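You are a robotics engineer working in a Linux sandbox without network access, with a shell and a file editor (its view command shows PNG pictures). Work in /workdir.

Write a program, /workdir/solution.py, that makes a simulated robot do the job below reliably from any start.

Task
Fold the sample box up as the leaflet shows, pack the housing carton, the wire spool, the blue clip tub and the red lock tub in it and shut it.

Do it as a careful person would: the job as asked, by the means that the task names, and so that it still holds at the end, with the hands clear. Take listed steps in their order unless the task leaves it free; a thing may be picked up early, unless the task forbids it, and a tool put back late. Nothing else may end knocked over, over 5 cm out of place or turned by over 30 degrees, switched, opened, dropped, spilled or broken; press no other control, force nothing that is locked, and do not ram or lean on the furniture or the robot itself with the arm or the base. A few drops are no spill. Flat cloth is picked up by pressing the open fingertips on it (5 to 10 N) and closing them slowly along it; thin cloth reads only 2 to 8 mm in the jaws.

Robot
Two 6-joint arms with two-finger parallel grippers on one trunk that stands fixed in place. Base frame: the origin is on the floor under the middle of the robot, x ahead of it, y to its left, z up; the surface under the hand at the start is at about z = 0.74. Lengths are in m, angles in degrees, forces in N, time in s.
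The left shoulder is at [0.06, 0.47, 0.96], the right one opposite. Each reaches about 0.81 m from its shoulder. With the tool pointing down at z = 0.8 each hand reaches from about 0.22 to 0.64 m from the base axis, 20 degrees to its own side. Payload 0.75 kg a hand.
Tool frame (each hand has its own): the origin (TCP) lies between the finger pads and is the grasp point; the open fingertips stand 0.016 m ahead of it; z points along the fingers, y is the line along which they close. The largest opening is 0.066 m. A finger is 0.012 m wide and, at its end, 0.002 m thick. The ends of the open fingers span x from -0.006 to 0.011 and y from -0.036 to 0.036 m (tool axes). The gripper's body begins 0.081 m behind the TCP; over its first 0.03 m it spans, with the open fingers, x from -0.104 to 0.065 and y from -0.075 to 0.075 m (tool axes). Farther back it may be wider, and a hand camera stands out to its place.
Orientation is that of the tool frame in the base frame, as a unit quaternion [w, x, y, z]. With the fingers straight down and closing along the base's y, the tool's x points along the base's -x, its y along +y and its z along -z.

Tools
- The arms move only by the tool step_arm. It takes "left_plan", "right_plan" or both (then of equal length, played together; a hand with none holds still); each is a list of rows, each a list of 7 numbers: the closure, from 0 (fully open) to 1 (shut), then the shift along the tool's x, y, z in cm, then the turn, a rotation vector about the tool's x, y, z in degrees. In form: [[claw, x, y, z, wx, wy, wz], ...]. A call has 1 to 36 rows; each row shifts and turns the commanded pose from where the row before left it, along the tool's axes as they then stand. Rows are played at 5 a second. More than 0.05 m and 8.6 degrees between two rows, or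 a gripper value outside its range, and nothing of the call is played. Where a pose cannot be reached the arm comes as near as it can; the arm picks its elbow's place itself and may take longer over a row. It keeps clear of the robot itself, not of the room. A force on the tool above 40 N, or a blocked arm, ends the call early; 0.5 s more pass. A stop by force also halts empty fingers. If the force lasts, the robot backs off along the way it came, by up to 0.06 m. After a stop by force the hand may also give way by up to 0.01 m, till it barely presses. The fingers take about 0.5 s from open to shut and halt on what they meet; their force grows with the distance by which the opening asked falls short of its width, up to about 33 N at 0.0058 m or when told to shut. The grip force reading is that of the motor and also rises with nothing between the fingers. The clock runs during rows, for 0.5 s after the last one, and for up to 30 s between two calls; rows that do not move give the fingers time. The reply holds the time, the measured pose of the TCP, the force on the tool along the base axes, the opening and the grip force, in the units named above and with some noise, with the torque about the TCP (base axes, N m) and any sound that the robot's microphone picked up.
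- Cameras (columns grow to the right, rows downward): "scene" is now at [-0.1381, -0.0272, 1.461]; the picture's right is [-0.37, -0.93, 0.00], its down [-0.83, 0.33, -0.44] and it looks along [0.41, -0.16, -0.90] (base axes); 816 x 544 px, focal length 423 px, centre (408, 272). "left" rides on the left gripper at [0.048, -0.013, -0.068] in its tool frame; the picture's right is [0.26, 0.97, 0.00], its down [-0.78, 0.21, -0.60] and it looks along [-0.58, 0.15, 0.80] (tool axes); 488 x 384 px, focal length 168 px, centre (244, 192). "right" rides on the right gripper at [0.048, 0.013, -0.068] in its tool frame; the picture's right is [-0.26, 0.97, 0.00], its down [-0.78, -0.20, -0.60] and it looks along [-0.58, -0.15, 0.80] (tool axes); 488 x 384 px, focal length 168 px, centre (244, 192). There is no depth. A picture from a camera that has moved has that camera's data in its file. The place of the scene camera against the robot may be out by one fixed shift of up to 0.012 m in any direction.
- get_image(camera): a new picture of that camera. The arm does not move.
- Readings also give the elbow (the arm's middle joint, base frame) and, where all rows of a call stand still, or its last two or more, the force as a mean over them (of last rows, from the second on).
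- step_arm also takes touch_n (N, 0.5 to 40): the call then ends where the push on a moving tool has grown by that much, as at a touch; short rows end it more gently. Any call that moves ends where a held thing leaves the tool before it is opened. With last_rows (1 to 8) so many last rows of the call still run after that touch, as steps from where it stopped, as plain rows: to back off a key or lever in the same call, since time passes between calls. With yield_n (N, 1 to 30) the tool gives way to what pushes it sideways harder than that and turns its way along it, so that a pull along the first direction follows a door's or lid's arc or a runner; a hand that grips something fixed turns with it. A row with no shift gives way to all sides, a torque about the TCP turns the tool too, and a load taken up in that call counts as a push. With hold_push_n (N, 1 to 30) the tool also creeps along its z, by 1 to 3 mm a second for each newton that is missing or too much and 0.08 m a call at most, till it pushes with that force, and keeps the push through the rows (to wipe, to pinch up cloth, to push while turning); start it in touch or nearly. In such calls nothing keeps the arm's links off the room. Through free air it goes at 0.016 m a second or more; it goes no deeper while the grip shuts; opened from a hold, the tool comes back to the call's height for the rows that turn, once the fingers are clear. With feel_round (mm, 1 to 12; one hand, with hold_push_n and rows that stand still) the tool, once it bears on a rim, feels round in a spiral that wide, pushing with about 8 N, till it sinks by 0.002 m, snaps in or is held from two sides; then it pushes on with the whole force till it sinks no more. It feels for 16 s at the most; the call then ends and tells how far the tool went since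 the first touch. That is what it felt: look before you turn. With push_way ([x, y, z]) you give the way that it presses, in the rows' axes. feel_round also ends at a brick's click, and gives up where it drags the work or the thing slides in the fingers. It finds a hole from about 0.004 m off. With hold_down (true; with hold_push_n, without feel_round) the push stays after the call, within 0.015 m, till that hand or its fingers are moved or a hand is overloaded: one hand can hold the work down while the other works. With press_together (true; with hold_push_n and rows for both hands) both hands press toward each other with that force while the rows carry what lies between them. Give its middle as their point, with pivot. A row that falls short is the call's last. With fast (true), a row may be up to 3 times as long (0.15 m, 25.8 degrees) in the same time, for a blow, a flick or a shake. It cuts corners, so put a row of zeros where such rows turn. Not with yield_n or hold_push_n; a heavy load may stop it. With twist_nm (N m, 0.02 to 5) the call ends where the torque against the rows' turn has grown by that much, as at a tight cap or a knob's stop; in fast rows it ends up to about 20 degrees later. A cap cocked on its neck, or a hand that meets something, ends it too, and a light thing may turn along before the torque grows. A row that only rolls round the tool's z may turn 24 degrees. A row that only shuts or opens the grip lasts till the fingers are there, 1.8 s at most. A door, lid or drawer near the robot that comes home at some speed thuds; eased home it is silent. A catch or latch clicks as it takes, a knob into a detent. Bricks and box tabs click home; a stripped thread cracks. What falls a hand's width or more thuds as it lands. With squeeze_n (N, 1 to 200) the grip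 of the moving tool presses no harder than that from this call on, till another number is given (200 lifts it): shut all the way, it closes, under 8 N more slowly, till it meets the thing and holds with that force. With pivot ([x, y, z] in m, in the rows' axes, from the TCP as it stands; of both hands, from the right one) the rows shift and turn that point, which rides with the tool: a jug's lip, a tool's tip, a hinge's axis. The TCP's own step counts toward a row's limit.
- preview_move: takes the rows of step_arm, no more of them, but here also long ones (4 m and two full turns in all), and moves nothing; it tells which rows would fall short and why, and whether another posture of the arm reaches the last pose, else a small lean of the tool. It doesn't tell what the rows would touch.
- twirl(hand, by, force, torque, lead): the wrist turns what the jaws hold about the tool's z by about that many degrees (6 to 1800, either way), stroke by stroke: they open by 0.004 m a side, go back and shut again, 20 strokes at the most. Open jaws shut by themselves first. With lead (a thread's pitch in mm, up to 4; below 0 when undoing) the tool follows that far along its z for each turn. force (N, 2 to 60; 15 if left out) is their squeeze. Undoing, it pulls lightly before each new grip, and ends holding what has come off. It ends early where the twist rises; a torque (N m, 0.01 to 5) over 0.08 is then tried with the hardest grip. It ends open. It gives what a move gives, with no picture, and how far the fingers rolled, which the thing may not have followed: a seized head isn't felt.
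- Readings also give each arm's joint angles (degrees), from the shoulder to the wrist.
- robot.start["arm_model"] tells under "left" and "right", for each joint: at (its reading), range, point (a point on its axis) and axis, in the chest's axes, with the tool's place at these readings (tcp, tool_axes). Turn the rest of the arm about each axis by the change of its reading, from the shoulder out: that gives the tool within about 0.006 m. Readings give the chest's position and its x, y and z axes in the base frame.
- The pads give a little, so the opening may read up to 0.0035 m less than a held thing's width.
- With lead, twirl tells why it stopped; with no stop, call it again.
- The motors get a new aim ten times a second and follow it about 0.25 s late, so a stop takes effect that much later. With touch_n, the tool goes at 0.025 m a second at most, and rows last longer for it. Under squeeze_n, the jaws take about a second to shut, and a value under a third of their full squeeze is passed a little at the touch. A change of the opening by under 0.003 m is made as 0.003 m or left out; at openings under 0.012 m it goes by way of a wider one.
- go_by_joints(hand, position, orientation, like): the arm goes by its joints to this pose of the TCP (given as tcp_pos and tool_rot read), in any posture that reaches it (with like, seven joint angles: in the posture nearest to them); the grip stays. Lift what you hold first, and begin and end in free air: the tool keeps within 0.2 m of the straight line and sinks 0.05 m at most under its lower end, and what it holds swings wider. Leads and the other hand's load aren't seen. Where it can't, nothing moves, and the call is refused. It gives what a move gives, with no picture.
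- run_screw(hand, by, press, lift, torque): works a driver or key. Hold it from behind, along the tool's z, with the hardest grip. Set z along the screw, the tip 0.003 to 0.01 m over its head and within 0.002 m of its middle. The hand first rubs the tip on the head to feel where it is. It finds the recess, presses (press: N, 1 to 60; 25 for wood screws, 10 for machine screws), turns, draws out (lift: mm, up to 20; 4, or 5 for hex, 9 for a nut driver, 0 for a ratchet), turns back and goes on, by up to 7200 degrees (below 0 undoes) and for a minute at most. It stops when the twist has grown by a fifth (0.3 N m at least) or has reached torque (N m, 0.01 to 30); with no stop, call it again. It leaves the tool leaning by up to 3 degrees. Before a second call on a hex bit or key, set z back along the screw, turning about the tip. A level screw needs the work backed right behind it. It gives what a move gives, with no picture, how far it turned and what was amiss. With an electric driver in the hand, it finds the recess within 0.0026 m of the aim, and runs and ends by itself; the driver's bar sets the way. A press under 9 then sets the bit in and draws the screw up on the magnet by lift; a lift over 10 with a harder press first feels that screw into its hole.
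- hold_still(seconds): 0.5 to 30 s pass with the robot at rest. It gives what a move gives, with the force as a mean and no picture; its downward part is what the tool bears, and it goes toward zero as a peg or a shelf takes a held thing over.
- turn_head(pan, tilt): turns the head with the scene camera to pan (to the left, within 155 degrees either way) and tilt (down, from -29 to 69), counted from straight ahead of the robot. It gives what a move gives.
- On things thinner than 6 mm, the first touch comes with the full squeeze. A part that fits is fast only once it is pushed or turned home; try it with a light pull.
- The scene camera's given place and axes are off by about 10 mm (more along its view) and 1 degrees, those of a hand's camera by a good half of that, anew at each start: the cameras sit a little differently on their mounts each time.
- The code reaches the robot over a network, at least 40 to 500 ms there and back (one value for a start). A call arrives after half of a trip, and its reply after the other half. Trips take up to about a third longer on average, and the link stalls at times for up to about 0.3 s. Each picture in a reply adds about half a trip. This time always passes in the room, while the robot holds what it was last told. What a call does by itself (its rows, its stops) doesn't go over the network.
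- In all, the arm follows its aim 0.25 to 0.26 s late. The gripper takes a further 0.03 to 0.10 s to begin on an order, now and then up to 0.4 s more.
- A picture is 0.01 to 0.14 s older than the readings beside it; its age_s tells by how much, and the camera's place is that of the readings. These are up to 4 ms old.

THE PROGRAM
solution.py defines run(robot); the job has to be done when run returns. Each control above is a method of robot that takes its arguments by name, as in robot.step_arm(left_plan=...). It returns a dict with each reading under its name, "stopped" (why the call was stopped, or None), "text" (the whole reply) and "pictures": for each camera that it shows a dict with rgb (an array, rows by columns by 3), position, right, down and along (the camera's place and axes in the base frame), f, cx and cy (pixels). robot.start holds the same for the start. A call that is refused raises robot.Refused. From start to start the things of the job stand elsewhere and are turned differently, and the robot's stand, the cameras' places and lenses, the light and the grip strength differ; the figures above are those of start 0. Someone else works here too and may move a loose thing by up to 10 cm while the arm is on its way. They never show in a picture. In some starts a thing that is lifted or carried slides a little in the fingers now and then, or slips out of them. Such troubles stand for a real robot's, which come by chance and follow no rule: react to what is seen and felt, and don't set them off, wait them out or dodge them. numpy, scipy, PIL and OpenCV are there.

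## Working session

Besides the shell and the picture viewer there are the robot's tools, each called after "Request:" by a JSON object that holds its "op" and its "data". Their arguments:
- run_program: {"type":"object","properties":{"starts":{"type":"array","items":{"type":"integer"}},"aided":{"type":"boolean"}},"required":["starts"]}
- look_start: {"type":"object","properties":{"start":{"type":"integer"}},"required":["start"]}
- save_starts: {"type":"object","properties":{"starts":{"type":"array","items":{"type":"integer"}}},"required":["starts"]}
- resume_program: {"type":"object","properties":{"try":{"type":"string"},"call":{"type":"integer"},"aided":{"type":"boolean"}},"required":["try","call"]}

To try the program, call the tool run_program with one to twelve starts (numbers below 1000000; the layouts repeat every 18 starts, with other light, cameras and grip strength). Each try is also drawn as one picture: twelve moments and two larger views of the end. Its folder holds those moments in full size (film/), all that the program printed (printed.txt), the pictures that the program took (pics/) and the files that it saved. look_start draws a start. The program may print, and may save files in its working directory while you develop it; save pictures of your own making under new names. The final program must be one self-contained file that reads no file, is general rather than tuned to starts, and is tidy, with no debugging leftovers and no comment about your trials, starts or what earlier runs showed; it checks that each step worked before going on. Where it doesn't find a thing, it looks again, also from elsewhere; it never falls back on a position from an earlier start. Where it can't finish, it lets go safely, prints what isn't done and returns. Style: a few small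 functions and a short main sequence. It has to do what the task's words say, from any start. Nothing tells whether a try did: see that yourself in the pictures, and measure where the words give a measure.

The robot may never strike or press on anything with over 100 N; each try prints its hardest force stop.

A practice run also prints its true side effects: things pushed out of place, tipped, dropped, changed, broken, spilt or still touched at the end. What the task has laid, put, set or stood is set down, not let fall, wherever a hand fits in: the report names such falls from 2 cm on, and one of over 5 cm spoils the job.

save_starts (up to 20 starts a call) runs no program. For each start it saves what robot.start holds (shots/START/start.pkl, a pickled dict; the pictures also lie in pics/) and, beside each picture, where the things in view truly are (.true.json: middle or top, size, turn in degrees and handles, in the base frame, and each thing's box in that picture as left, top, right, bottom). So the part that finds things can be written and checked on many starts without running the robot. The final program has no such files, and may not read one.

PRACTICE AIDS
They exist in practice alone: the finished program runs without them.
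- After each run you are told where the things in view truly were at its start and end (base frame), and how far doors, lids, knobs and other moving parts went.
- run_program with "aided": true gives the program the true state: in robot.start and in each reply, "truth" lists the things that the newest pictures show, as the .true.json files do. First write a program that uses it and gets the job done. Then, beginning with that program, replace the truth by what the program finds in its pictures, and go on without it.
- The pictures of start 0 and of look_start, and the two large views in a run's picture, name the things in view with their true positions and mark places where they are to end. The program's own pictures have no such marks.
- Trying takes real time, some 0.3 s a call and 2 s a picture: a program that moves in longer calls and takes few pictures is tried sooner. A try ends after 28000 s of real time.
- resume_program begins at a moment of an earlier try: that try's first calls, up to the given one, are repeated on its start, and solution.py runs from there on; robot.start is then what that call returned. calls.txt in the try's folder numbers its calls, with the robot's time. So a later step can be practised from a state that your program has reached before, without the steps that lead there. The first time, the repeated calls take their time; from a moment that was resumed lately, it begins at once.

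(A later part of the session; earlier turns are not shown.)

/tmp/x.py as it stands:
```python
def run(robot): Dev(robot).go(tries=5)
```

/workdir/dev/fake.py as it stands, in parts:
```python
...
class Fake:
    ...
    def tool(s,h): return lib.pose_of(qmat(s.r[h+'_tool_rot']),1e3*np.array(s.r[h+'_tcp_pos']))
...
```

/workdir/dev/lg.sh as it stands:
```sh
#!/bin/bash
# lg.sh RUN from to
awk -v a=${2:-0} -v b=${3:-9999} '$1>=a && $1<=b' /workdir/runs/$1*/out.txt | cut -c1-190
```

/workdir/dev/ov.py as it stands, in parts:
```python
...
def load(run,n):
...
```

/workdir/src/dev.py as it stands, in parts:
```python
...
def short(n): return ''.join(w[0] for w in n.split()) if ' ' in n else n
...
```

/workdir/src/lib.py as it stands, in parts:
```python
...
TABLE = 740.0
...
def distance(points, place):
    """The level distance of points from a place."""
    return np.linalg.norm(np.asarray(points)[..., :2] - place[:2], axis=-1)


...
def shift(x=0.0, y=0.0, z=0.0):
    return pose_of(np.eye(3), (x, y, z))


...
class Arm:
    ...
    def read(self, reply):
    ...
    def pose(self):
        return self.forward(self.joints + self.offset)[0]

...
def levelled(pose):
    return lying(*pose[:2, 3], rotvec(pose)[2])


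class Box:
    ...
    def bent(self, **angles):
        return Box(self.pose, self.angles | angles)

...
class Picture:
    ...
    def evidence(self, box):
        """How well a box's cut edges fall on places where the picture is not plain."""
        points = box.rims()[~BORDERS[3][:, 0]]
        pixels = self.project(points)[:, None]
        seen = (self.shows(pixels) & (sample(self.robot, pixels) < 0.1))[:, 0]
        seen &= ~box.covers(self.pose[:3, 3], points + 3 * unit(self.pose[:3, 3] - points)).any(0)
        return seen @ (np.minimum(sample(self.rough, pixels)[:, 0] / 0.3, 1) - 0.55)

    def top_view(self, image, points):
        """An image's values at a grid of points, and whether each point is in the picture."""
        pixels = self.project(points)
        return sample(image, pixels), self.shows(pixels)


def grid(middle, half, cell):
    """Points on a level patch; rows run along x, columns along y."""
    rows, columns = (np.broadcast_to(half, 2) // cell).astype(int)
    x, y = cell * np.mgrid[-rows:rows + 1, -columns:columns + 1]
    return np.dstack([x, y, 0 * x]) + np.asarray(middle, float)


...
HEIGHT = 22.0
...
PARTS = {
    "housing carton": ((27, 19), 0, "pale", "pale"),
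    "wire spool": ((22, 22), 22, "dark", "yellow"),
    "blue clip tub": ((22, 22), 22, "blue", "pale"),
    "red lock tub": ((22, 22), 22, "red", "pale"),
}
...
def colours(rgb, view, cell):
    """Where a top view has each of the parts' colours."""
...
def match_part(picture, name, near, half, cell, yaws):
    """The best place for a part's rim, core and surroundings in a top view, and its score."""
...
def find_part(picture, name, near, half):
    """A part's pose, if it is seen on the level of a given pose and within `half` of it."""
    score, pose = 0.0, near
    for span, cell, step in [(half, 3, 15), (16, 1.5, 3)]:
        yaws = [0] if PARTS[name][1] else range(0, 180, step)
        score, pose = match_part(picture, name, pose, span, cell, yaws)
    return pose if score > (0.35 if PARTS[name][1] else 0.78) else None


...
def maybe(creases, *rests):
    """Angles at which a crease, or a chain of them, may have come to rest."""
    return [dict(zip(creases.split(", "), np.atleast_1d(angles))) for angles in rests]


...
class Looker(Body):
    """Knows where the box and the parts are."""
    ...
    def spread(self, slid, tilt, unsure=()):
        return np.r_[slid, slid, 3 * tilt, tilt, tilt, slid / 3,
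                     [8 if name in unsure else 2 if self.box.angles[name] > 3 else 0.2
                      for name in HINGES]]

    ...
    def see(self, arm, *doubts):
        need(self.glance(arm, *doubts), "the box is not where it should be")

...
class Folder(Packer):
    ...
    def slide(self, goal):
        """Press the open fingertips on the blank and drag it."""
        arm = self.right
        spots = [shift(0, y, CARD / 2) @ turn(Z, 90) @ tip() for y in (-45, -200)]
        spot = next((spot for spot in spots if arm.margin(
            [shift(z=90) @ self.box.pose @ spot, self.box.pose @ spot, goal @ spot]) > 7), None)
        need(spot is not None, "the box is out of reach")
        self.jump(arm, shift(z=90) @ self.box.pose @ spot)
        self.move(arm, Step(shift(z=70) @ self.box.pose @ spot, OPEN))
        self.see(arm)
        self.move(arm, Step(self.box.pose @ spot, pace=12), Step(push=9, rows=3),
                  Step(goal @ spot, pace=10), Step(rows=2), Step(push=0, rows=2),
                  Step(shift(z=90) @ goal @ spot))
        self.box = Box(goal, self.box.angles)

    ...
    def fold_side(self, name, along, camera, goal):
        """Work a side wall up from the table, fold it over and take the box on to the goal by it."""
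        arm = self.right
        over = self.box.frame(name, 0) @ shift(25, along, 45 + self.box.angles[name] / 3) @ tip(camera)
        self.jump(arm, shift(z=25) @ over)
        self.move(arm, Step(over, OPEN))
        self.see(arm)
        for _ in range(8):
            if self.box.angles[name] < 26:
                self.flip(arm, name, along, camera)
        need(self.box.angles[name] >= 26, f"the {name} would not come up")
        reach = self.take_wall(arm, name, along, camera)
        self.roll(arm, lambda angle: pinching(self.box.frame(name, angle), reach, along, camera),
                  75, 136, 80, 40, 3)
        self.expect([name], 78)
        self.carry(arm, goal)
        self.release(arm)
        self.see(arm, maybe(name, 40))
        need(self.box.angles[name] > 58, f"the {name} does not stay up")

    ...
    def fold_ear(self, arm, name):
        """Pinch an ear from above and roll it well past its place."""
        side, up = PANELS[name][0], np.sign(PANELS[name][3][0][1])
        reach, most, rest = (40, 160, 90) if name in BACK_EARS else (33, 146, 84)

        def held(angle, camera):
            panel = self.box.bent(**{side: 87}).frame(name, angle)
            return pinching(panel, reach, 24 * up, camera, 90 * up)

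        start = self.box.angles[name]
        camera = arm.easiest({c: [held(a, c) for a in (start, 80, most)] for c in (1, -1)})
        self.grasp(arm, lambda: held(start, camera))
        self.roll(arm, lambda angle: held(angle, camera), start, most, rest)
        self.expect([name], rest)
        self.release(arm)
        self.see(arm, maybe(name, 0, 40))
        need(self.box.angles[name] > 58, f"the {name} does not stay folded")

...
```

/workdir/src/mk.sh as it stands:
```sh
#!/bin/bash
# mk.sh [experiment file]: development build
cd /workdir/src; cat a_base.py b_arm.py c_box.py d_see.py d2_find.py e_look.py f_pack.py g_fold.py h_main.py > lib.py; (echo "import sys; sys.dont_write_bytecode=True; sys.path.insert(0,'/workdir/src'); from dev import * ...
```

Request:
{"op": "run_program", "data": {"starts": [22,2,9], "aided": true}}

```text
start 22: the program ran to its end; ended at 499 s after 227 calls; force stops 0; side effects: sample box right side is still touched; picture: runs/070_start22/film.png
truly, at the start (base frame, m): sample box middle [0.421, -0.126, 0.741], turned 159.0 degrees; housing carton middle [0.322, 0.191, 0.751], turned 9.0 degrees; sample box inside top [0.42, -0.128, 0.743], turned 159.0 degrees; wire spool middle [0.37, 0.294, 0.751], turned -61.0 degrees; blue clip tub middle [0.543, 0.116, 0.751], turned 141.0 degrees; red lock tub middle [0.508, 0.218, 0.751], turned 77.0 degrees; black lead plug middle [0.467, 0.356, 0.746], turned -90.0 degrees; black test lead middle [0.348, 0.379, 0.743]; black lead plug middle [0.467, 0.402, 0.746], turned -90.0 degrees; sample box right side middle [0.318, -0.086, 0.741], turned to 0.0 degrees (shut 90.0, open 0.0); red lead plug middle [0.467, 0.454, 0.746], turned -90.0 degrees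; sample box right back ear middle [0.28, -0.184, 0.741], turned to 0.0 degrees (shut 90.0, open 0.0); sample box right front ear middle [0.358, 0.014, 0.741], turned to -0.0 degrees (shut 90.0, open 0.0); sample box inner wall middle [0.479, 0.021, 0.741], turned to 0.0 degrees (shut 90.0, open 0.0); red test lead middle [0.348, 0.477, 0.743]; red lead plug middle [0.467, 0.5, 0.746], turned -90.0 degrees
truly, at the end (base frame, m): sample box middle [0.359, -0.049, 0.742], turned 180.0 degrees; housing carton middle [0.319, 0.251, 0.751], turned -40.0 degrees; sample box inside top [0.359, -0.051, 0.743], turned 180.0 degrees; wire spool middle [0.37, 0.294, 0.751], turned -61.0 degrees; blue clip tub middle [0.543, 0.116, 0.751], turned 141.0 degrees; red lock tub middle [0.508, 0.218, 0.751], turned 77.0 degrees; sample box right side middle [0.268, -0.049, 0.766], turned to 79.6 degrees (shut 90.0, open 0.0); sample box right back ear middle [0.268, -0.154, 0.765], turned to -1.3 degrees (shut 90.0, open 0.0); sample box back wall middle [0.359, -0.155, 0.742], turned to -0.0 degrees (shut 90.0, open 0.0); sample box right front ear middle [0.268, 0.058, 0.765], turned to -1.3 degrees (shut 90.0, open 0.0); sample box right lid wing middle [0.259, -0.258, 0.742], turned to 0.2 degrees (shut 90.0, open 0.0); sample box front wall middle [0.359, 0.056, 0.742], turned to 0.2 degrees (shut 90.0, open 0.0); sample box left side middle [0.45, -0.05, 0.765], turned to 78.7 degrees (shut 90.0, open 0.0); sample box lid middle [0.359, -0.255, 0.742], turned to -0.0 degrees (shut 90.0, open 0.0); sample box left back ear middle [0.451, -0.154, 0.764], turned to -1.1 degrees (shut 90.0, open 0.0); sample box wall top middle [0.359, 0.083, 0.742], turned to -0.0 degrees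 (shut 90.0, open 0.0)
truly, parts that move: sample box right side turns from 90 (shut) to 0 (open) degrees: 0 at the start, 0 to 136.1 on the way, 79.6 at the end; sample box right back ear turns from 90 (shut) to 0 (open) degrees: 0 at the start, -2.3 to 0.5 on the way, -1.3 at the end; sample box right front ear turns from 90 (shut) to 0 (open) degrees: -0 at the start, -2.2 to 0.5 on the way, -1.3 at the end; sample box inner wall turns from 90 (shut) to 0 (open) degrees: 0 at the start, 0 to 0 on the way, -0 at the end; sample box back wall turns from 90 (shut) to 0 (open) degrees: -0 at the start, -0.8 to 0.5 on the way, -0 at the end; sample box front wall turns from 90 (shut) to 0 (open) degrees: -0 at the start, -0 to 0.9 on the way, 0.2 at the end; sample box wall top turns from 90 (shut) to 0 (open) degrees: -0 at the start, -0.1 to -0 on the way, -0 at the end; sample box right lid wing turns from 90 (shut) to 0 (open) degrees: 0 at the start, 0 to 0.2 on the way, 0.2 at the end
127 fold up the near side : a hand fell short
152 fold up the near side : a hand fell short
177 fold up the near side : a hand fell short
202 fold up the near side : a hand fell short
227 fold up the near side : a hand fell short
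failed 3 enough

start 2: the program ran to its end; ended at 867 s after 344 calls; force stops 1, the hardest at 40 N; side effects: none; picture: runs/070_start2/film.png
truly, at the start (base frame, m): sample box middle [0.5, -0.327, 0.741], turned 139.0 degrees; housing carton middle [0.476, 0.084, 0.751], turned -108.0 degrees; sample box inside top [0.499, -0.328, 0.743], turned 139.0 degrees; wire spool middle [0.47, -0.047, 0.751], turned 18.0 degrees; blue clip tub middle [0.369, 0.044, 0.751], turned -155.0 degrees; red lock tub middle [0.601, -0.091, 0.751], turned 124.0 degrees; sample box right back ear middle [0.348, -0.334, 0.741], turned to 0.0 degrees (shut 90.0, open 0.0); black test lead middle [0.448, 0.229, 0.743]; sample box right side middle [0.417, -0.255, 0.741], turned to 0.0 degrees (shut 90.0, open 0.0); sample box back wall middle [0.431, -0.406, 0.741], turned to -0.0 degrees (shut 90.0, open 0.0); sample box right lid wing middle [0.288, -0.419, 0.741], turned to 0.0 degrees (shut 90.0, open 0.0); sample box right front ear middle [0.487, -0.174, 0.741], turned to -0.0 degrees (shut 90.0, open 0.0); sample box lid middle [0.366, -0.482, 0.741], turned to -0.0 degrees (shut 90.0, open 0.0); black lead plug middle [0.567, 0.206, 0.746], turned -90.0 degrees; sample box front wall middle [0.569, -0.247, 0.741], turned to -0.0 degrees (shut 90.0, open 0.0); sample box left back ear middle [0.515, -0.478, 0.741], turned to 0.0 degrees (shut 90.0, open 0.0)
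truly, at the end (base frame, m): sample box middle [0.382, -0.017, 0.741], turned 176.0 degrees; housing carton middle [0.595, 0.063, 0.751], turned -39.0 degrees; sample box inside top [0.382, -0.019, 0.743], turned 176.0 degrees; wire spool middle [0.577, 0.137, 0.751], turned 36.0 degrees; blue clip tub middle [0.504, 0.16, 0.751], turned -135.0 degrees; red lock tub middle [0.603, -0.079, 0.751], turned 111.0 degrees; sample box left side middle [0.469, -0.023, 0.765], turned to 89.3 degrees (shut 90.0, open 0.0); black lead plug middle [0.567, 0.206, 0.746], turned -90.0 degrees; sample box wall top middle [0.387, 0.061, 0.789], turned to 89.2 degrees (shut 90.0, open 0.0); black lead plug middle [0.567, 0.252, 0.746], turned -90.0 degrees; sample box front wall middle [0.387, 0.064, 0.765], turned to 89.4 degrees (shut 90.0, open 0.0); sample box inner wall middle [0.387, 0.057, 0.765], turned to 89.9 degrees (shut 90.0, open 0.0); sample box left back ear middle [0.438, -0.099, 0.765], turned to 89.9 degrees (shut 90.0, open 0.0); black test lead middle [0.448, 0.229, 0.743]; red lead plug middle [0.567, 0.304, 0.746], turned -90.0 degrees; sample box back wall middle [0.376, -0.122, 0.747], turned to 12.3 degrees (shut 90.0, open 0.0)
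truly, parts that move: sample box right back ear turns from 90 (shut) to 0 (open) degrees: 0 at the start, -1.1 to 158.3 on the way, 89.5 at the end; sample box right side turns from 90 (shut) to 0 (open) degrees: 0 at the start, 0 to 135.2 on the way, 89.3 at the end; sample box back wall turns from 90 (shut) to 0 (open) degrees: -0 at the start, -1.7 to 12.3 on the way, 12.3 at the end; sample box right lid wing turns from 90 (shut) to 0 (open) degrees: 0 at the start, 0 to 149.4 on the way, 88.8 at the end; sample box right front ear turns from 90 (shut) to 0 (open) degrees: -0 at the start, -1.3 to 145.7 on the way, 89.6 at the end; sample box lid turns from 90 (shut) to 0 (open) degrees: -0 at the start, -9.6 to 13.5 on the way, -0.5 at the end; sample box front wall turns from 90 (shut) to 0 (open) degrees: -0 at the start, -3.7 to 93.8 on the way, 89.4 at the end; sample box left back ear turns from 90 (shut) to 0 (open) degrees: 0 at the start, -1.2 to 155.5 on the way, 89.9 at the end
171 fold in the front ears : the near front ear does not stay folded
317 pack the parts : the housing carton is not where it should be
326 pack the parts : the housing carton is not where it should be
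335 pack the parts : the housing carton is not where it should be
344 pack the parts : the housing carton is not where it should be
failed 9 enough

start 9: the program ran to its end; ended at 980 s after 383 calls; force stops 0; side effects: none; picture: runs/070_start9/film.png
truly, at the start (base frame, m): sample box middle [0.444, -0.294, 0.741], turned 145.0 degrees; housing carton middle [0.302, 0.057, 0.751], turned 2.0 degrees; sample box inside top [0.443, -0.295, 0.743], turned 145.0 degrees; wire spool middle [0.538, -0.026, 0.751], turned -67.0 degrees; blue clip tub middle [0.299, 0.18, 0.751], turned -149.0 degrees; red lock tub middle [0.502, 0.11, 0.751], turned -172.0 degrees; sample box right side middle [0.353, -0.231, 0.741], turned to 0.0 degrees (shut 90.0, open 0.0); sample box right front ear middle [0.415, -0.143, 0.741], turned to -0.0 degrees (shut 90.0, open 0.0); black lead plug middle [0.417, 0.256, 0.746], turned -90.0 degrees; black test lead middle [0.298, 0.279, 0.743]; sample box right back ear middle [0.294, -0.317, 0.741], turned to 0.0 degrees (shut 90.0, open 0.0); black lead plug middle [0.417, 0.302, 0.746], turned -90.0 degrees; sample box front wall middle [0.504, -0.208, 0.741], turned to -0.0 degrees (shut 90.0, open 0.0); sample box wall top middle [0.519, -0.186, 0.741], turned to -0.0 degrees (shut 90.0, open 0.0); sample box inner wall middle [0.534, -0.164, 0.741], turned to 0.0 degrees (shut 90.0, open 0.0); red lead plug middle [0.417, 0.354, 0.746], turned -90.0 degrees
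truly, at the end (base frame, m): sample box middle [0.332, -0.023, 0.741], turned 179.0 degrees; housing carton middle [0.362, 0.001, 0.754], turned -91.0 degrees; sample box inside top [0.332, -0.025, 0.743], turned 179.0 degrees; wire spool middle [0.361, -0.066, 0.754], turned -112.0 degrees; blue clip tub middle [0.297, 0.003, 0.754], turned 171.0 degrees; red lock tub middle [0.296, -0.06, 0.754], turned 156.0 degrees; red test lead middle [0.298, 0.377, 0.743]; black test lead middle [0.298, 0.279, 0.743]; red lead plug middle [0.417, 0.4, 0.746], turned -90.0 degrees; green lead plug middle [0.417, 0.452, 0.746], turned -90.0 degrees; red lead plug middle [0.417, 0.354, 0.746], turned -90.0 degrees; black lead plug middle [0.417, 0.302, 0.746], turned -90.0 degrees; black lead plug middle [0.417, 0.256, 0.746], turned -90.0 degrees; orange t-shirt middle [0.361, -0.699, 0.77], its own corners (two of the hem, then the upper outer ends) [[0.307, -0.717, 0.741], [0.319, -0.654, 0.741], [0.348, -0.603, 0.741], [0.407, -0.721, 0.745]], the middle of its top edge [0.35, -0.646, 0.771], 21% lying open; sample box right back ear middle [0.27, -0.1, 0.765], turned to 89.4 degrees (shut 90.0, open 0.0); sample box back wall middle [0.33, -0.106, 0.765], turned to 87.4 degrees (shut 90.0, open 0.0)
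truly, parts that move: sample box right side turns from 90 (shut) to 0 (open) degrees: 0 at the start, 0 to 134.9 on the way, 89.3 at the end; sample box right front ear turns from 90 (shut) to 0 (open) degrees: -0 at the start, -0.8 to 146.3 on the way, 90 at the end; sample box right back ear turns from 90 (shut) to 0 (open) degrees: 0 at the start, -0.8 to 156.8 on the way, 89.4 at the end; sample box front wall turns from 90 (shut) to 0 (open) degrees: -0 at the start, -1.1 to 93.9 on the way, 89.4 at the end; sample box wall top turns from 90 (shut) to 0 (open) degrees: -0 at the start, -0.3 to 97.3 on the way, 89.7 at the end; sample box inner wall turns from 90 (shut) to 0 (open) degrees: 0 at the start, 0 to 110.2 on the way, 89.4 at the end; sample box right lid wing turns from 90 (shut) to 0 (open) degrees: 0 at the start, 0 to 147.9 on the way, 87.9 at the end; sample box lid turns from 90 (shut) to 0 (open) degrees: 0 at the start, -11.7 to 92.7 on the way, 92.7 at the end
331 pack the parts : the housing carton is not where it should be
done 11 980
```

```bash
cd /workdir; bash dev/lg.sh 070_start22 110 156; echo; bash dev/lg.sh 070_start2/ 305 330; grep -h "stations" runs/070*/out.txt; grep -n "part hc" runs/070_start2/out.txt runs/070_start9/out.txt
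```

```text
110 flip r -108,-44,7 e 0,-2,0 g47/6 F24 ns=27
111 flip r -106,-46,13 e 0,-2,-0 r -1,-2,1 g46/7 F30 ns=43 @=394,-88,-1
112 flip r -101,-45,18 e 0,-2,0 r -1,-2,1 g44/6 F32 ns=59
113 flip r -119,-46,50 e -1,-0,-1 g60/0 F14 ns=28 @=398,-88,-2
114 fit r s0.90 -1.5,0.6,-0.5 0.1,0.1,0.1
115 flip r -113,-46,-0 e -2,-2,0 g60/0 F24 
116 flip r -105,-46,-0 e 2,-2,0 g43/6 F21 @=394,-88,-2
117 flip r -104,-46,5 e 0,-2,-0 g41/6 F22 ns=42 @=393,-88,-2
118 flip r -101,-46,10 e 0,-2,0 g40/6 F31 ns=56
119 flip r -98,-46,13 e 0,-1,1 g38/6 F29 ns=70
120 flip r -116,-47,49 e -1,-1,-2 g54/0 F14 ns=34 @=399,-87,-2
121 fit r s0.88 -1.8,0.3,-0.4 0.1,0.1,-0.3
122 take_wal r -109,-43,3 e -0,1,-0 g42/0 F12 
123 take_wal r -88,-43,19 e -3,-1,-2 g2/27 F8 ns=75 @=392,-90,-3(6, 4)
125 roll r -82,-43,7 e 1,-2,-6 g2/27 F11 ns=134 @=407,-90,-1(2, 1)
126 roll r -88,-43,16 e -2,-0,-3 g2/26 F16 ns=77 @=394,-90,-3(6, 3)
127 carry r -88,-42,19 e 19,-18,1 g2/26 F14 @=355,-53,-1(8, 4) right hand out of reach, approached as far as the arm can: row 5 (row 
127 TROUBLE a hand fell short take<move_both<move_both<move
127 LET GO
128 release r -99,-43,78 e 18,-19,0 g60/0 F8 @=355,-53,-1
129 let_go r -98,-40,168 e 18,-16,0 g60/0 F7 
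131 fit scene s0.94 -1.2,1.6,2.9 0.1,-0.3,-0.7
133 fit r s0.92 -1.1,1.4,0.5 -0.1,0.0,-0.4
135 fit scene s0.93 -0.9,2.3,2.5 -0.2,-0.2,-1.0
137 grasp r -90,-27,85 e 1,-0,1 g40/0 F7 
138 fit r s0.76 -1.4,0.7,-0.3 0.0,0.1,-0.4
139 grasp r -88,-32,23 e 2,-3,-1 g2/34 F5 ns=87 @=356,-53,-1
140 carry r -88,-31,23 e -3,0,-1 g2/33 F9 @=396,-84,-0
141 release r -89,-33,82 e -2,-2,-1 g60/0 F6 ns=79
143 fit scene s0.93 -0.4,2.4,1.3 -0.2,-0.1,-1.1 ns=73/79
145 fold_sid r -112,-41,69 e 1,-1,-1 g66/0 F6 
146 fit r s0.79 -1.8,1.2,-0.5 -0.1,0.1,-0.2 ns=74/79
147 take_wal r -97,-46,19 e -1,-3,-0 g24/0 F6 
148 take_wal r -87,-46,18 e -2,-2,-2 g2/32 F14 ns=90 @=393,-83,-0
150 roll r -74,-46,13 e 1,-0,0 g2/33 F15 ns=136 nfe=-2 nbe=-2 @=395,-82,-0
151 roll r -90,-46,18 e 0,-1,0 g2/33 F14 ns=80
152 carry r -90,-47,18 e 22,-21,1 g2/33 F14 @=360,-51,-1 right hand out of reach, approached as far as the arm can: row 5 (row 
152 TROUBLE a hand fell short take<move_both<move_both<move
152 LET GO
153 release r -102,-46,78 e 20,-19,1 g60/0 F8 @=360,-50,-1
154 let_go r -102,-46,168 e 20,-19,2 g60/0 F8 
156 fit scene s0.94 -1.1,1.9,2.3 -0.2,-0.2,-0.1

31 stations 507,-322 412,-160 385,-11
33 stations 419,-125 398,-85 338,-30
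33 stations 443,-291 398,-160 338,-30
runs/070_start2/out.txt:35:43 part hc s0.94 5.5,1.5 y0
runs/070_start2/out.txt:269:317 part hc s0.77 None 
runs/070_start2/out.txt:278:326 part hc s0.78 None 
runs/070_start2/out.txt:287:335 part hc s0.77 None 
runs/070_start2/out.txt:296:344 part hc s0.77 None 
runs/070_start9/out.txt:36:45 part hc s0.93 -3.5,1.5 y-2
runs/070_start9/out.txt:289:331 part hc s0.76 None 
runs/070_start9/out.txt:298:340 part hc s0.79 -5.5,3.5 y-2
runs/070_start9/out.txt:305:346 part hc s0.99 -2.5,3.6 y1awk: fatal: cannot open file `/workdir/runs/070_start2/*/out.txt' for reading: No such file or directory
```

```bash
cd /workdir; sed -n 262,272p runs/070_start2/out.txt | cut -c1-170; cat dev/raw.py; ls dev/../runs/070_start2/d | tail -8; cat dev/t_it.py | head -40
```

```text
308 swing l 5,80,16 e -2,1,-4 g9/26 F17 @=382,-17,-4
309 release l 8,76,76 e 1,-3,-4 g60/0 F7 top=89 back=12
309 ===== 9 pack the parts 802
312 fit scene s0.87 6.4,2.2,-1.4 -0.4,0.1,0.4 nbe=84/90 flap=68/72
314 fit l s0.69 5.5,1.5,-0.1 -0.0,0.1,1.3 nbe=84/90
314 pick l hc 596,64 -> 418,-51
316 pick l 207,96,71 e -0,-1,0 g66/0 F6 
317 part hc s0.77 None 
317 TROUBLE the housing carton is not where it should be spot<pick<pick<move_part
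317 LET GO
318 release l 183,114,123 e 0,1,1 g60/0 F21 
# raw.py RUN:call ... : hand pictures with the true box drawn thinly
from ov import *
ims=[]
for a in sys.argv[1:]:
    run,n=a.split(':')
    for k,pic,D,j in load(run,[int(x) for x in n.split(',')]):
        im=cv2.resize((255*(j['rgb'][...,::-1]/255.)**.75).astype('u1'),None,fx=1.5,fy=1.5,interpolation=cv2.INTER_CUBIC); cv2.putText(im,f'{run}:{k}',(4,16),0,.55,(0,255,255),2); ims.append(im)
ims+=[0*ims[0]]*(len(ims)%2 if len(ims)>1 else 0)
cv2.imwrite('/workdir/v/a.png',np.vstack([np.hstack(ims[i:i+2]) for i in range(0,len(ims),2)]))
314_left.pkl
317_left.pkl
323_left.pkl
326_left.pkl
332_left.pkl
335_left.pkl
341_left.pkl
344_left.pkl
from ov import *
ITEMS=('housing carton','wire spool','blue clip tub','red lock tub'); cols=[]
for n in range(18):
    S=pickle.load(open(f'/workdir/shots/{n}/start.pkl','rb')); d=S['pictures']['scene']; P=Picture(d,camera_pose(d),colour_gains(d))
    T=json.load(open(f'/workdir/shots/{n}/pics/000_scene.true.json')); T={t['name']:t for t in (T if isinstance(T,list) else T['things'])}; col=[]
    for k in ITEMS:
        u,v=P.project(np.array(T[k]['centre'])*1e3).round().astype(int); im=np.clip(P.rgb[v-22:v+22,u-22:u+22],0,255).astype('u1')
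        col.append(cv2.resize(im[...,::-1],(100,100),interpolation=cv2.INTER_CUBIC))
    cols.append(np.vstack(col))
top=np.hstack(cols)
ims=[np.clip(p.rgb,0,255).astype('u1')[...,::-1] for r,n in (('040',[219]),('039',[177])) for k,p,D,j in load(r,n)]
low=np.hstack(ims); low=np.pad(low,((0,0),(0,top.shape[1]-low.shape[1]),(0,0)))
cv2.imwrite('/workdir/v/a.png',np.vstack([top,low]))
```

```bash
cd /workdir/dev; python3 raw.py 070_start2:317 070_start9:331 2>&1 | tail -3; grep -n "def load" -A12 ov.py
```

```text
4:def load(run,n):
5-    R=sorted(glob.glob(f'/workdir/runs/{run}*'))[-1]
6-    ds=sorted(glob.glob(R+'/d/*.pkl'),key=lambda f:int(os.path.basename(f).split('_')[0]))
7-    ps=[f for f in sorted(glob.glob(R+'/pics/*.png'),key=lambda f:int(os.path.basename(f).split('_')[0])) if 'scene' not in f and '/000_' not in f]
8-    ps=ps[-len(ds):]
9-    out=[]
10-    for d,p in zip(ds,ps):
11-        k=int(os.path.basename(d).split('_')[0])
12-        if n is not None and k not in n: continue
13-        D=pickle.load(open(d,'rb')); j=json.load(open(p[:-3]+'json')); j['rgb']=np.array(Image.open(p).convert('RGB'))
14-        out.append((k,Picture(j,D['pose'],D['gains']),D,j))
15-    return out
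16-def draw(pic,j,box,sc=2,col=(0,255,0),im=None):
```

```bash
cd /workdir/dev; sed -i "s|    R=sorted(glob.glob(f'/workdir/runs/{run}\*'))\[-1\]|    R=(glob.glob(f'/workdir/runs/{run}') or sorted(glob.glob(f'/workdir/runs/{run}*')))[-1]|" ov.py; cat > lg.sh <<'E'
#!/bin/bash
# lg.sh RUN from to
f=/workdir/runs/$1/out.txt; [ -f $f ] || f=$(ls /workdir/runs/$1*/out.txt)
awk -v a=${2:-0} -v b=${3:-9999} '$1>=a && $1<=b' $f | cut -c1-190
E
python3 raw.py 070_start2:317 070_start9:331 2>&1 | tail -3
```

```text
(no output)
```

View /workdir/v/a.png

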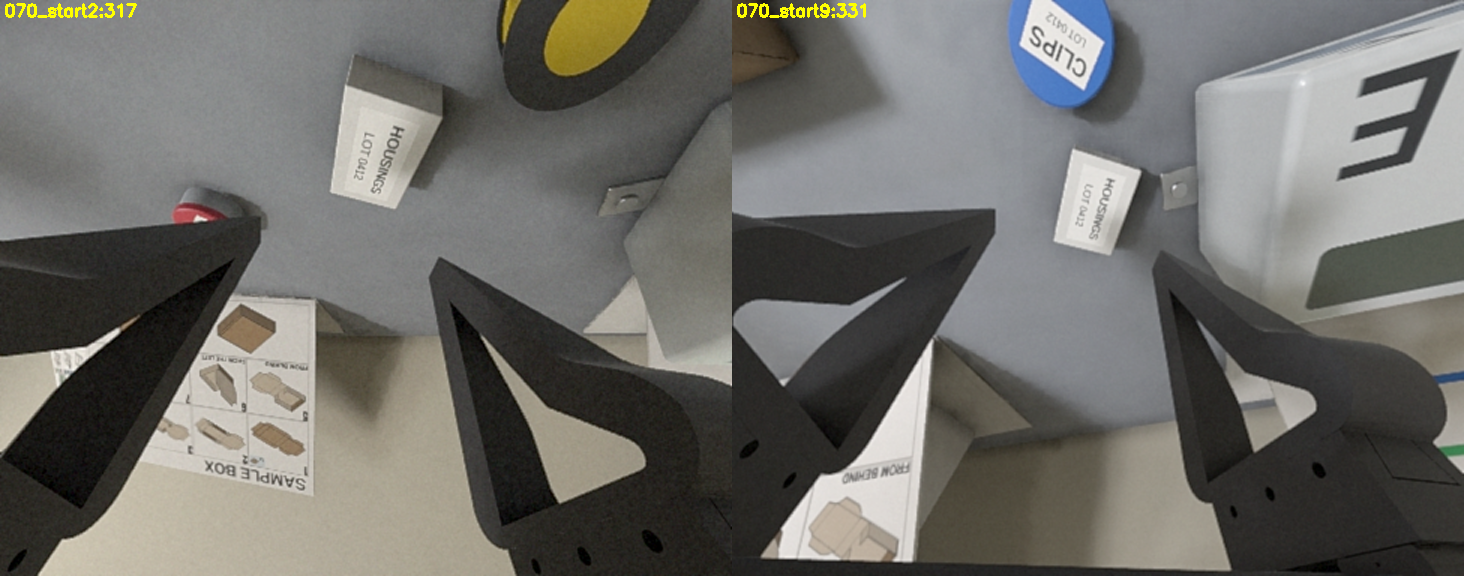

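```bash
cd /workdir/dev; cat > t_c.py <<'E'
from ov import *
import lib
ims=[]
for run,n in (('070_start2',317),('070_start9',331),('070_start9',340)):
    for k,pic,D,j in load(run,[n]):
        t=D['things']['housing carton']; c=np.array(t['centre'])*1e3
        pts=grid((c[0],c[1],TABLE+HEIGHT),66,1.5); rgb,view=pic.top_view(pic.rgb,pts); has=colours(rgb,view,1.5)
        a=rgb.clip(0,255).astype('u1')[...,::-1]; b=np.dstack([has['pale']*255]*3).astype('u1')
        ims.append(cv2.resize(np.vstack([a,b]),None,fx=4,fy=4,interpolation=cv2.INTER_NEAREST))
        s,p=lib.match_part(pic,'housing carton',shift(c[0],c[1],TABLE),16,1.5,range(0,180,3)); print(s,p[:2,3]-c[:2], rgb[44,44],rgb[44,5])
cv2.imwrite('/workdir/v/a.png',np.hstack(ims))
E
python3 t_c.py; head -3 ov.py
```

```text
0.7777666 [4.5 3. ] [171.3 164.7 154.2] [100.1 100.2 100.3]
0.7532874 [-4.5  3. ] [184.5 176.1 164.9] [96.6 96.1 95.4]
0.79048675 [-4.5  3. ] [198.6 189.4 178.1] [104.9 105.1 104.2]
import sys,glob,pickle,json; sys.dont_write_bytecode=True; sys.path.insert(0,'/workdir/src')
from dev import *
from PIL import Image
```

View /workdir/v/a.png

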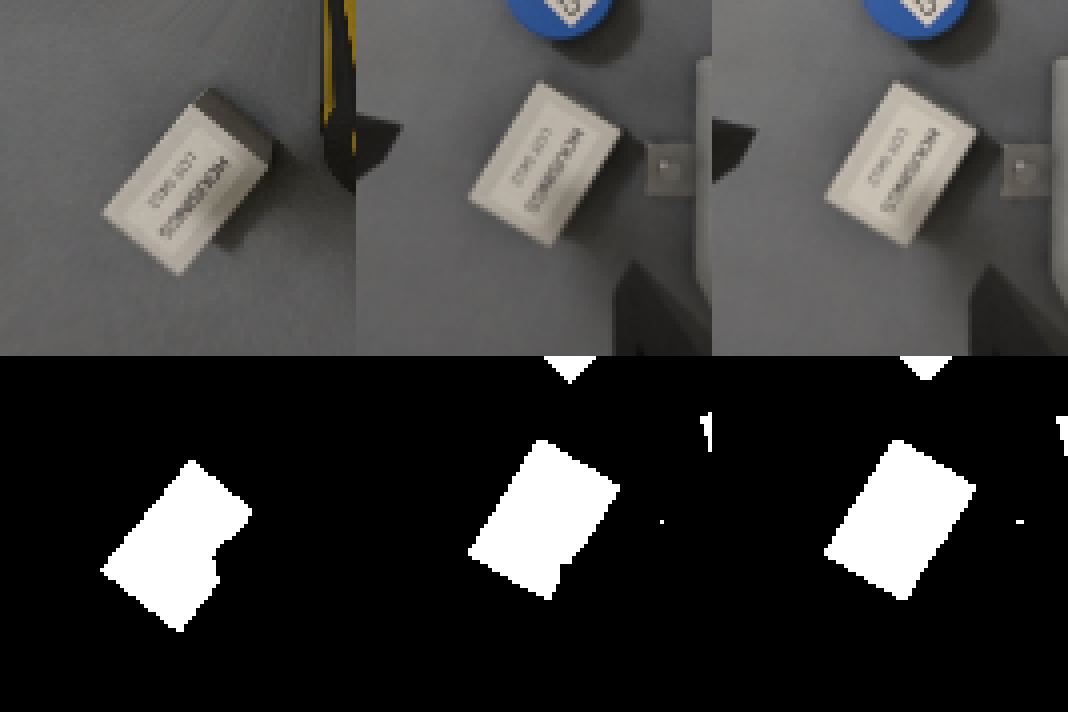

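```bash
cd /workdir; bash dev/lg.sh 070_start2 150 182; grep -n "stopped\|F3[0-9]" runs/070_start2/out.txt runs/070_start9/out.txt | cut -c1-200 | cut -d/ -f2- | head -30
```

```text
151 pin r 5,-200,81 e -1,-2,-1 g60/0 F6 
152 fit r s0.83 4.8,1.3,-0.6 -0.1,0.0,0.5
153 pin r 5,-201,0 e -2,-2,-1 g0/24 F21 
155 grasp l 93,114,80 e -1,1,-3 g40/0 F7 
156 fit l s0.72 5.9,1.4,0.3 0.1,0.2,0.5
157 grasp l 91,116,21 e -1,2,-3 g2/33 F5 fs=87 hc@=595,63,0
159 roll l 73,51,25 e -1,-1,-0 g2/33 F20 ffe=144 @=379,-17,-1(2, 1)
160 roll l 58,84,23 e -1,0,-3 g2/33 F24 ffe=85 @=379,-17,-1
161 release l 64,86,85 e 1,3,-0 g60/0 F7 fs=80
162 fit l s0.83 4.7,2.0,0.4 0.1,0.0,0.3
164 grasp l -87,114,83 e -1,2,-2 g40/0 F5 
165 fit l s0.76 3.8,1.6,0.6 0.1,-0.1,0.4
166 grasp l -83,113,23 e 0,1,-2 g2/33 F8 ns=86 @=378,-17,-1
168 roll l -63,51,25 e 2,-1,-0 g2/33 F9 nfe=146
169 roll l -49,84,25 e 2,1,-1 g2/33 F21 nfe=83
170 release l -55,81,85 e -1,-2,-2 g60/0 F7 ns=80
171 fit l s0.83 6.2,2.0,-0.3 0.1,0.2,0.5 nfe=1/83
171 TROUBLE the near front ear does not stay folded fold_ear<fold_ears<<lambda><attempt
171 LET GO
172 release l -57,81,145 e -0,-2,-1 g60/0 F7 
173 let_go l -57,80,235 e -0,-2,-1 g60/0 F7 
174 let_go r 7,-200,91 e 0,-1,-0 g0/24 F7 
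177 fit scene s0.96 5.3,2.1,-0.7 -0.3,0.1,0.3 nfe=1/83
179 fit l s0.73 4.5,1.3,0.6 -0.0,-0.0,0.6 nfe=60/83
181 fit scene s0.96 5.4,2.0,-0.9 -0.3,0.1,0.3 nfe=60/83
070_start2/out.txt:53:61 flip r 115,-46,-1 e -0,-0,-1 g57/0 F36 
070_start2/out.txt:60:68 flip r 116,-47,-1 e -0,-1,-1 g55/0 F30 @=503,-328,-42
070_start2/out.txt:68:76 flip r 116,-47,-1 e 1,-2,-1 g57/0 F31 
070_start2/out.txt:69:77 flip r 112,-47,-1 e -0,-2,-1 g48/10 F30 @=506,-327,-45
070_start2/out.txt:99:109 flip r -99,-44,11 e 0,-1,-0 g45/9 F31 ns=34
070_start2/out.txt:105:115 flip r -96,-42,12 e 1,-0,-0 g46/8 F31 ns=48 @=408,-164,-1
070_start2/out.txt:106:116 flip r -91,-42,17 e 1,-0,0 g45/7 F32 ns=65
070_start2/out.txt:207:242 seat_tab l 4,88,19 e 0,0,0 g26/0 F4 top=80 inner=99 @=376,-17,-3 heard: click, click stopped in row 16 (left hand): the force on the tool passed its limit 
070_start2/out.txt:208:242 seat_tab r 9,-53,2 e 0,0,0 g0/23 F2  heard: click, click stopped in row 16 (left hand): the force on the tool passed its limit 
070_start9/out.txt:106:117 flip r -108,-48,11 e 1,-4,-0 r -1,-2,1 g44/10 F35 ns=31
070_start9/out.txt:112:123 flip r -106,-46,11 e 0,-3,-0 g46/8 F30 ns=43
070_start9/out.txt:113:124 flip r -103,-47,16 e 0,-3,-0 r -1,-1,2 g44/8 F30 ns=59 @=396,-161,-0
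```

```bash
cd /workdir/dev; cat t_l.py; python3 t_l.py 070_start2:171,179
```

```text
from ov import *
ims=[]
for a in sys.argv[1:]:
    run,n=a.split(':')
    for k,pic,D,j in load(run,[int(x) for x in n.split(',')]):
        B=Box(levelled(D['box'].pose),D['truth'].angles)
        im=draw(pic,j,B,2); cv2.putText(im,f'{run}:{k}',(4,16),0,.55,(0,255,255),2); ims.append(im[:520,150:900])
ims+=[0*ims[0]]*(len(ims)%2 if len(ims)>1 else 0)
cv2.imwrite('/workdir/v/a.png',np.vstack([np.hstack(ims[i:i+2]) for i in range(0,len(ims),2)]))
```

View /workdir/v/a.png

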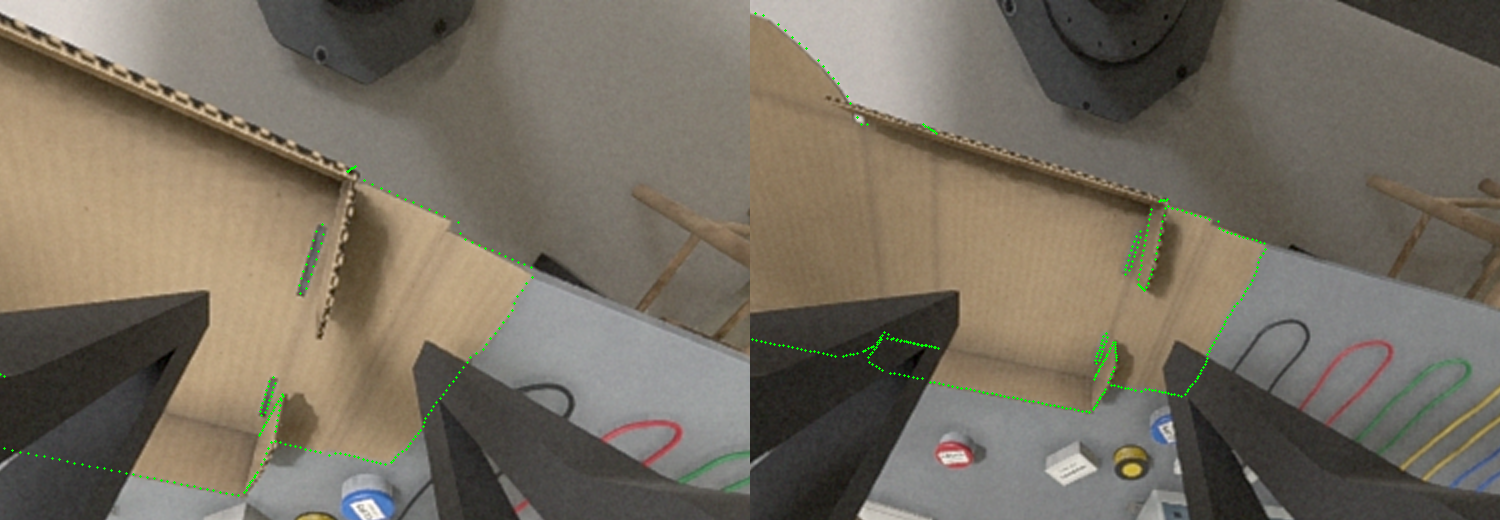

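```bash
cd /workdir/dev; cat > t_f.py <<'E'
from ov import *
import sys
run,n,name=sys.argv[1],int(sys.argv[2]),sys.argv[3]
for k,pic,D,j in load(run,[n]):
    L=Looker.__new__(Looker); L.box=D['box']; box=Box(levelled(L.box.pose),L.box.angles)
    for a in map(float,sys.argv[4:]):
        b=box.bent(**{name:a}); f=pic.fit(b,L.spread(6,.4,{name}),D['tool'][:3,3],pic.card_edge,(24,16,10,6,4,3,2))
        print(a,'->',round(f.model.angles[name]),'ev',round(float(pic.evidence(f.model)),1),'sup',round(f.support,2),{short(k):round(v) for k,v in f.model.angles.items() if v>3}, 'true',round(D['truth'].angles[name]))
E
python3 t_f.py 070_start2 171 "near front ear" 84 0 40 60; python3 t_f.py 070_start2 179 "near front ear" 0 25 42 60 80 84
```

```text
84.0 -> 84 ev 42.8 sup 0.73 {'fs': 78, 'ns': 77, 'ffe': 84, 'nfe': 84} true 83
0.0 -> 1 ev 46.5 sup 0.83 {'fs': 78, 'ns': 78, 'ffe': 84} true 83
40.0 -> 40 ev 30.7 sup 0.74 {'fs': 78, 'ns': 77, 'ffe': 84, 'nfe': 40} true 83
60.0 -> 60 ev 32.8 sup 0.74 {'fs': 78, 'ns': 77, 'ffe': 84, 'nfe': 60} true 83
0.0 -> 4 ev 60.5 sup 0.72 {'fs': 78, 'ns': 78, 'ffe': 84, 'nfe': 4} true 83
25.0 -> 22 ev 62.6 sup 0.75 {'fs': 78, 'ns': 78, 'ffe': 84, 'nfe': 22} true 83
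42.0 -> 42 ev 63.5 sup 0.74 {'fs': 78, 'ns': 78, 'ffe': 84, 'nfe': 42} true 83
60.0 -> 60 ev 67.4 sup 0.74 {'fs': 78, 'ns': 78, 'ffe': 84, 'nfe': 60} true 83
80.0 -> 92 ev 67.1 sup 0.74 {'fs': 78, 'ns': 79, 'ffe': 84, 'nfe': 92} true 83
84.0 -> 92 ev 67.0 sup 0.74 {'fs': 78, 'ns': 79, 'ffe': 84, 'nfe': 92} true 83
```

```bash
cd /workdir/src; python3 - <<'P'
def sub(f,a,b):
    s=open(f).read(); assert s.count(a)==1,(f,a,s.count(a)); open(f,'w').write(s.replace(a,b))
sub('g_fold.py','75, 136, 80, 40, 3)','75, 136, 88, 40, 3)')
sub('g_fold.py','''        self.see(arm)
        for _ in range(8):
''','''        self.see(arm)
        if self.box.angles[name] > 70:
            return
        for _ in range(8):
''')
sub('g_fold.py','self.see(arm, maybe(name, 0, 40))','self.see(arm, maybe(name, 40))')
sub('d2_find.py','''    return pose if score > (0.35 if PARTS[name][1] else 0.78) else None
''','''    expected = distance(pose[:3, 3], near[:3, 3]) < 20
    return pose if score > (0.35 if PARTS[name][1] else 0.5 if expected else 0.75) else None
''')
P
bash mk.sh /tmp/x.py; cd ../dev; cat > t_c.py <<'E'
# best false carton scores: true carton painted over with its surroundings
from ov import *
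import lib
tr,fa=[],[]
for R in sorted(glob.glob('/workdir/runs/0[67]*')):
    if not glob.glob(R+'/d/*.pkl'): continue
    try: L=load(os.path.basename(R),None)
    except Exception as e: continue
    log=open(R+'/out.txt').read()
    for k,pic,D,j in L:
        if f'\n{k} part' not in log or 'housing carton' not in D['things']: continue
        c=np.array(D['things']['housing carton']['centre'])*1e3; tool=D['tool'][:3,3]+D['tool'][:3,2]*70
        if distance(c,tool)>170:
            s,p=0,shift(tool[0],tool[1],TABLE)
            for span,cell,step in [(110,3,15),(16,1.5,3)]: s,p=lib.match_part(pic,'housing carton',p,span,cell,range(0,180,step))
            if distance(p[:3,3],c)>30: fa.append(round(float(s),2))
print(sorted(fa)[::-1])
E
python3 t_c.py; grep -h "part hc" ../runs/0[67]*/out.txt | awk '{print $4}' | sort | tr '\n' ' '
```

```text
[0.79, 0.79, 0.72, 0.72, 0.7, 0.68, 0.68, 0.67, 0.64, 0.64, 0.64, 0.62, 0.62, 0.61, 0.59, 0.59, 0.54, 0.33, 0.25, 0.25, 0.25, 0.23, 0.23, 0.22, 0.22, 0.22, 0.22, 0.22, 0.21, 0.21, 0.21, 0.2, 0.18, 0.02, 0.0, 0.0, 0.0, 0.0, 0.0, 0.0]
s0.76 s0.77 s0.77 s0.77 s0.78 s0.79 s0.90 s0.90 s0.92 s0.92 s0.93 s0.93 s0.93 s0.93 s0.94 s0.94 s0.95 s0.97 s0.98 s0.98 s0.99 s1.00 s1.00 s1.00 
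```

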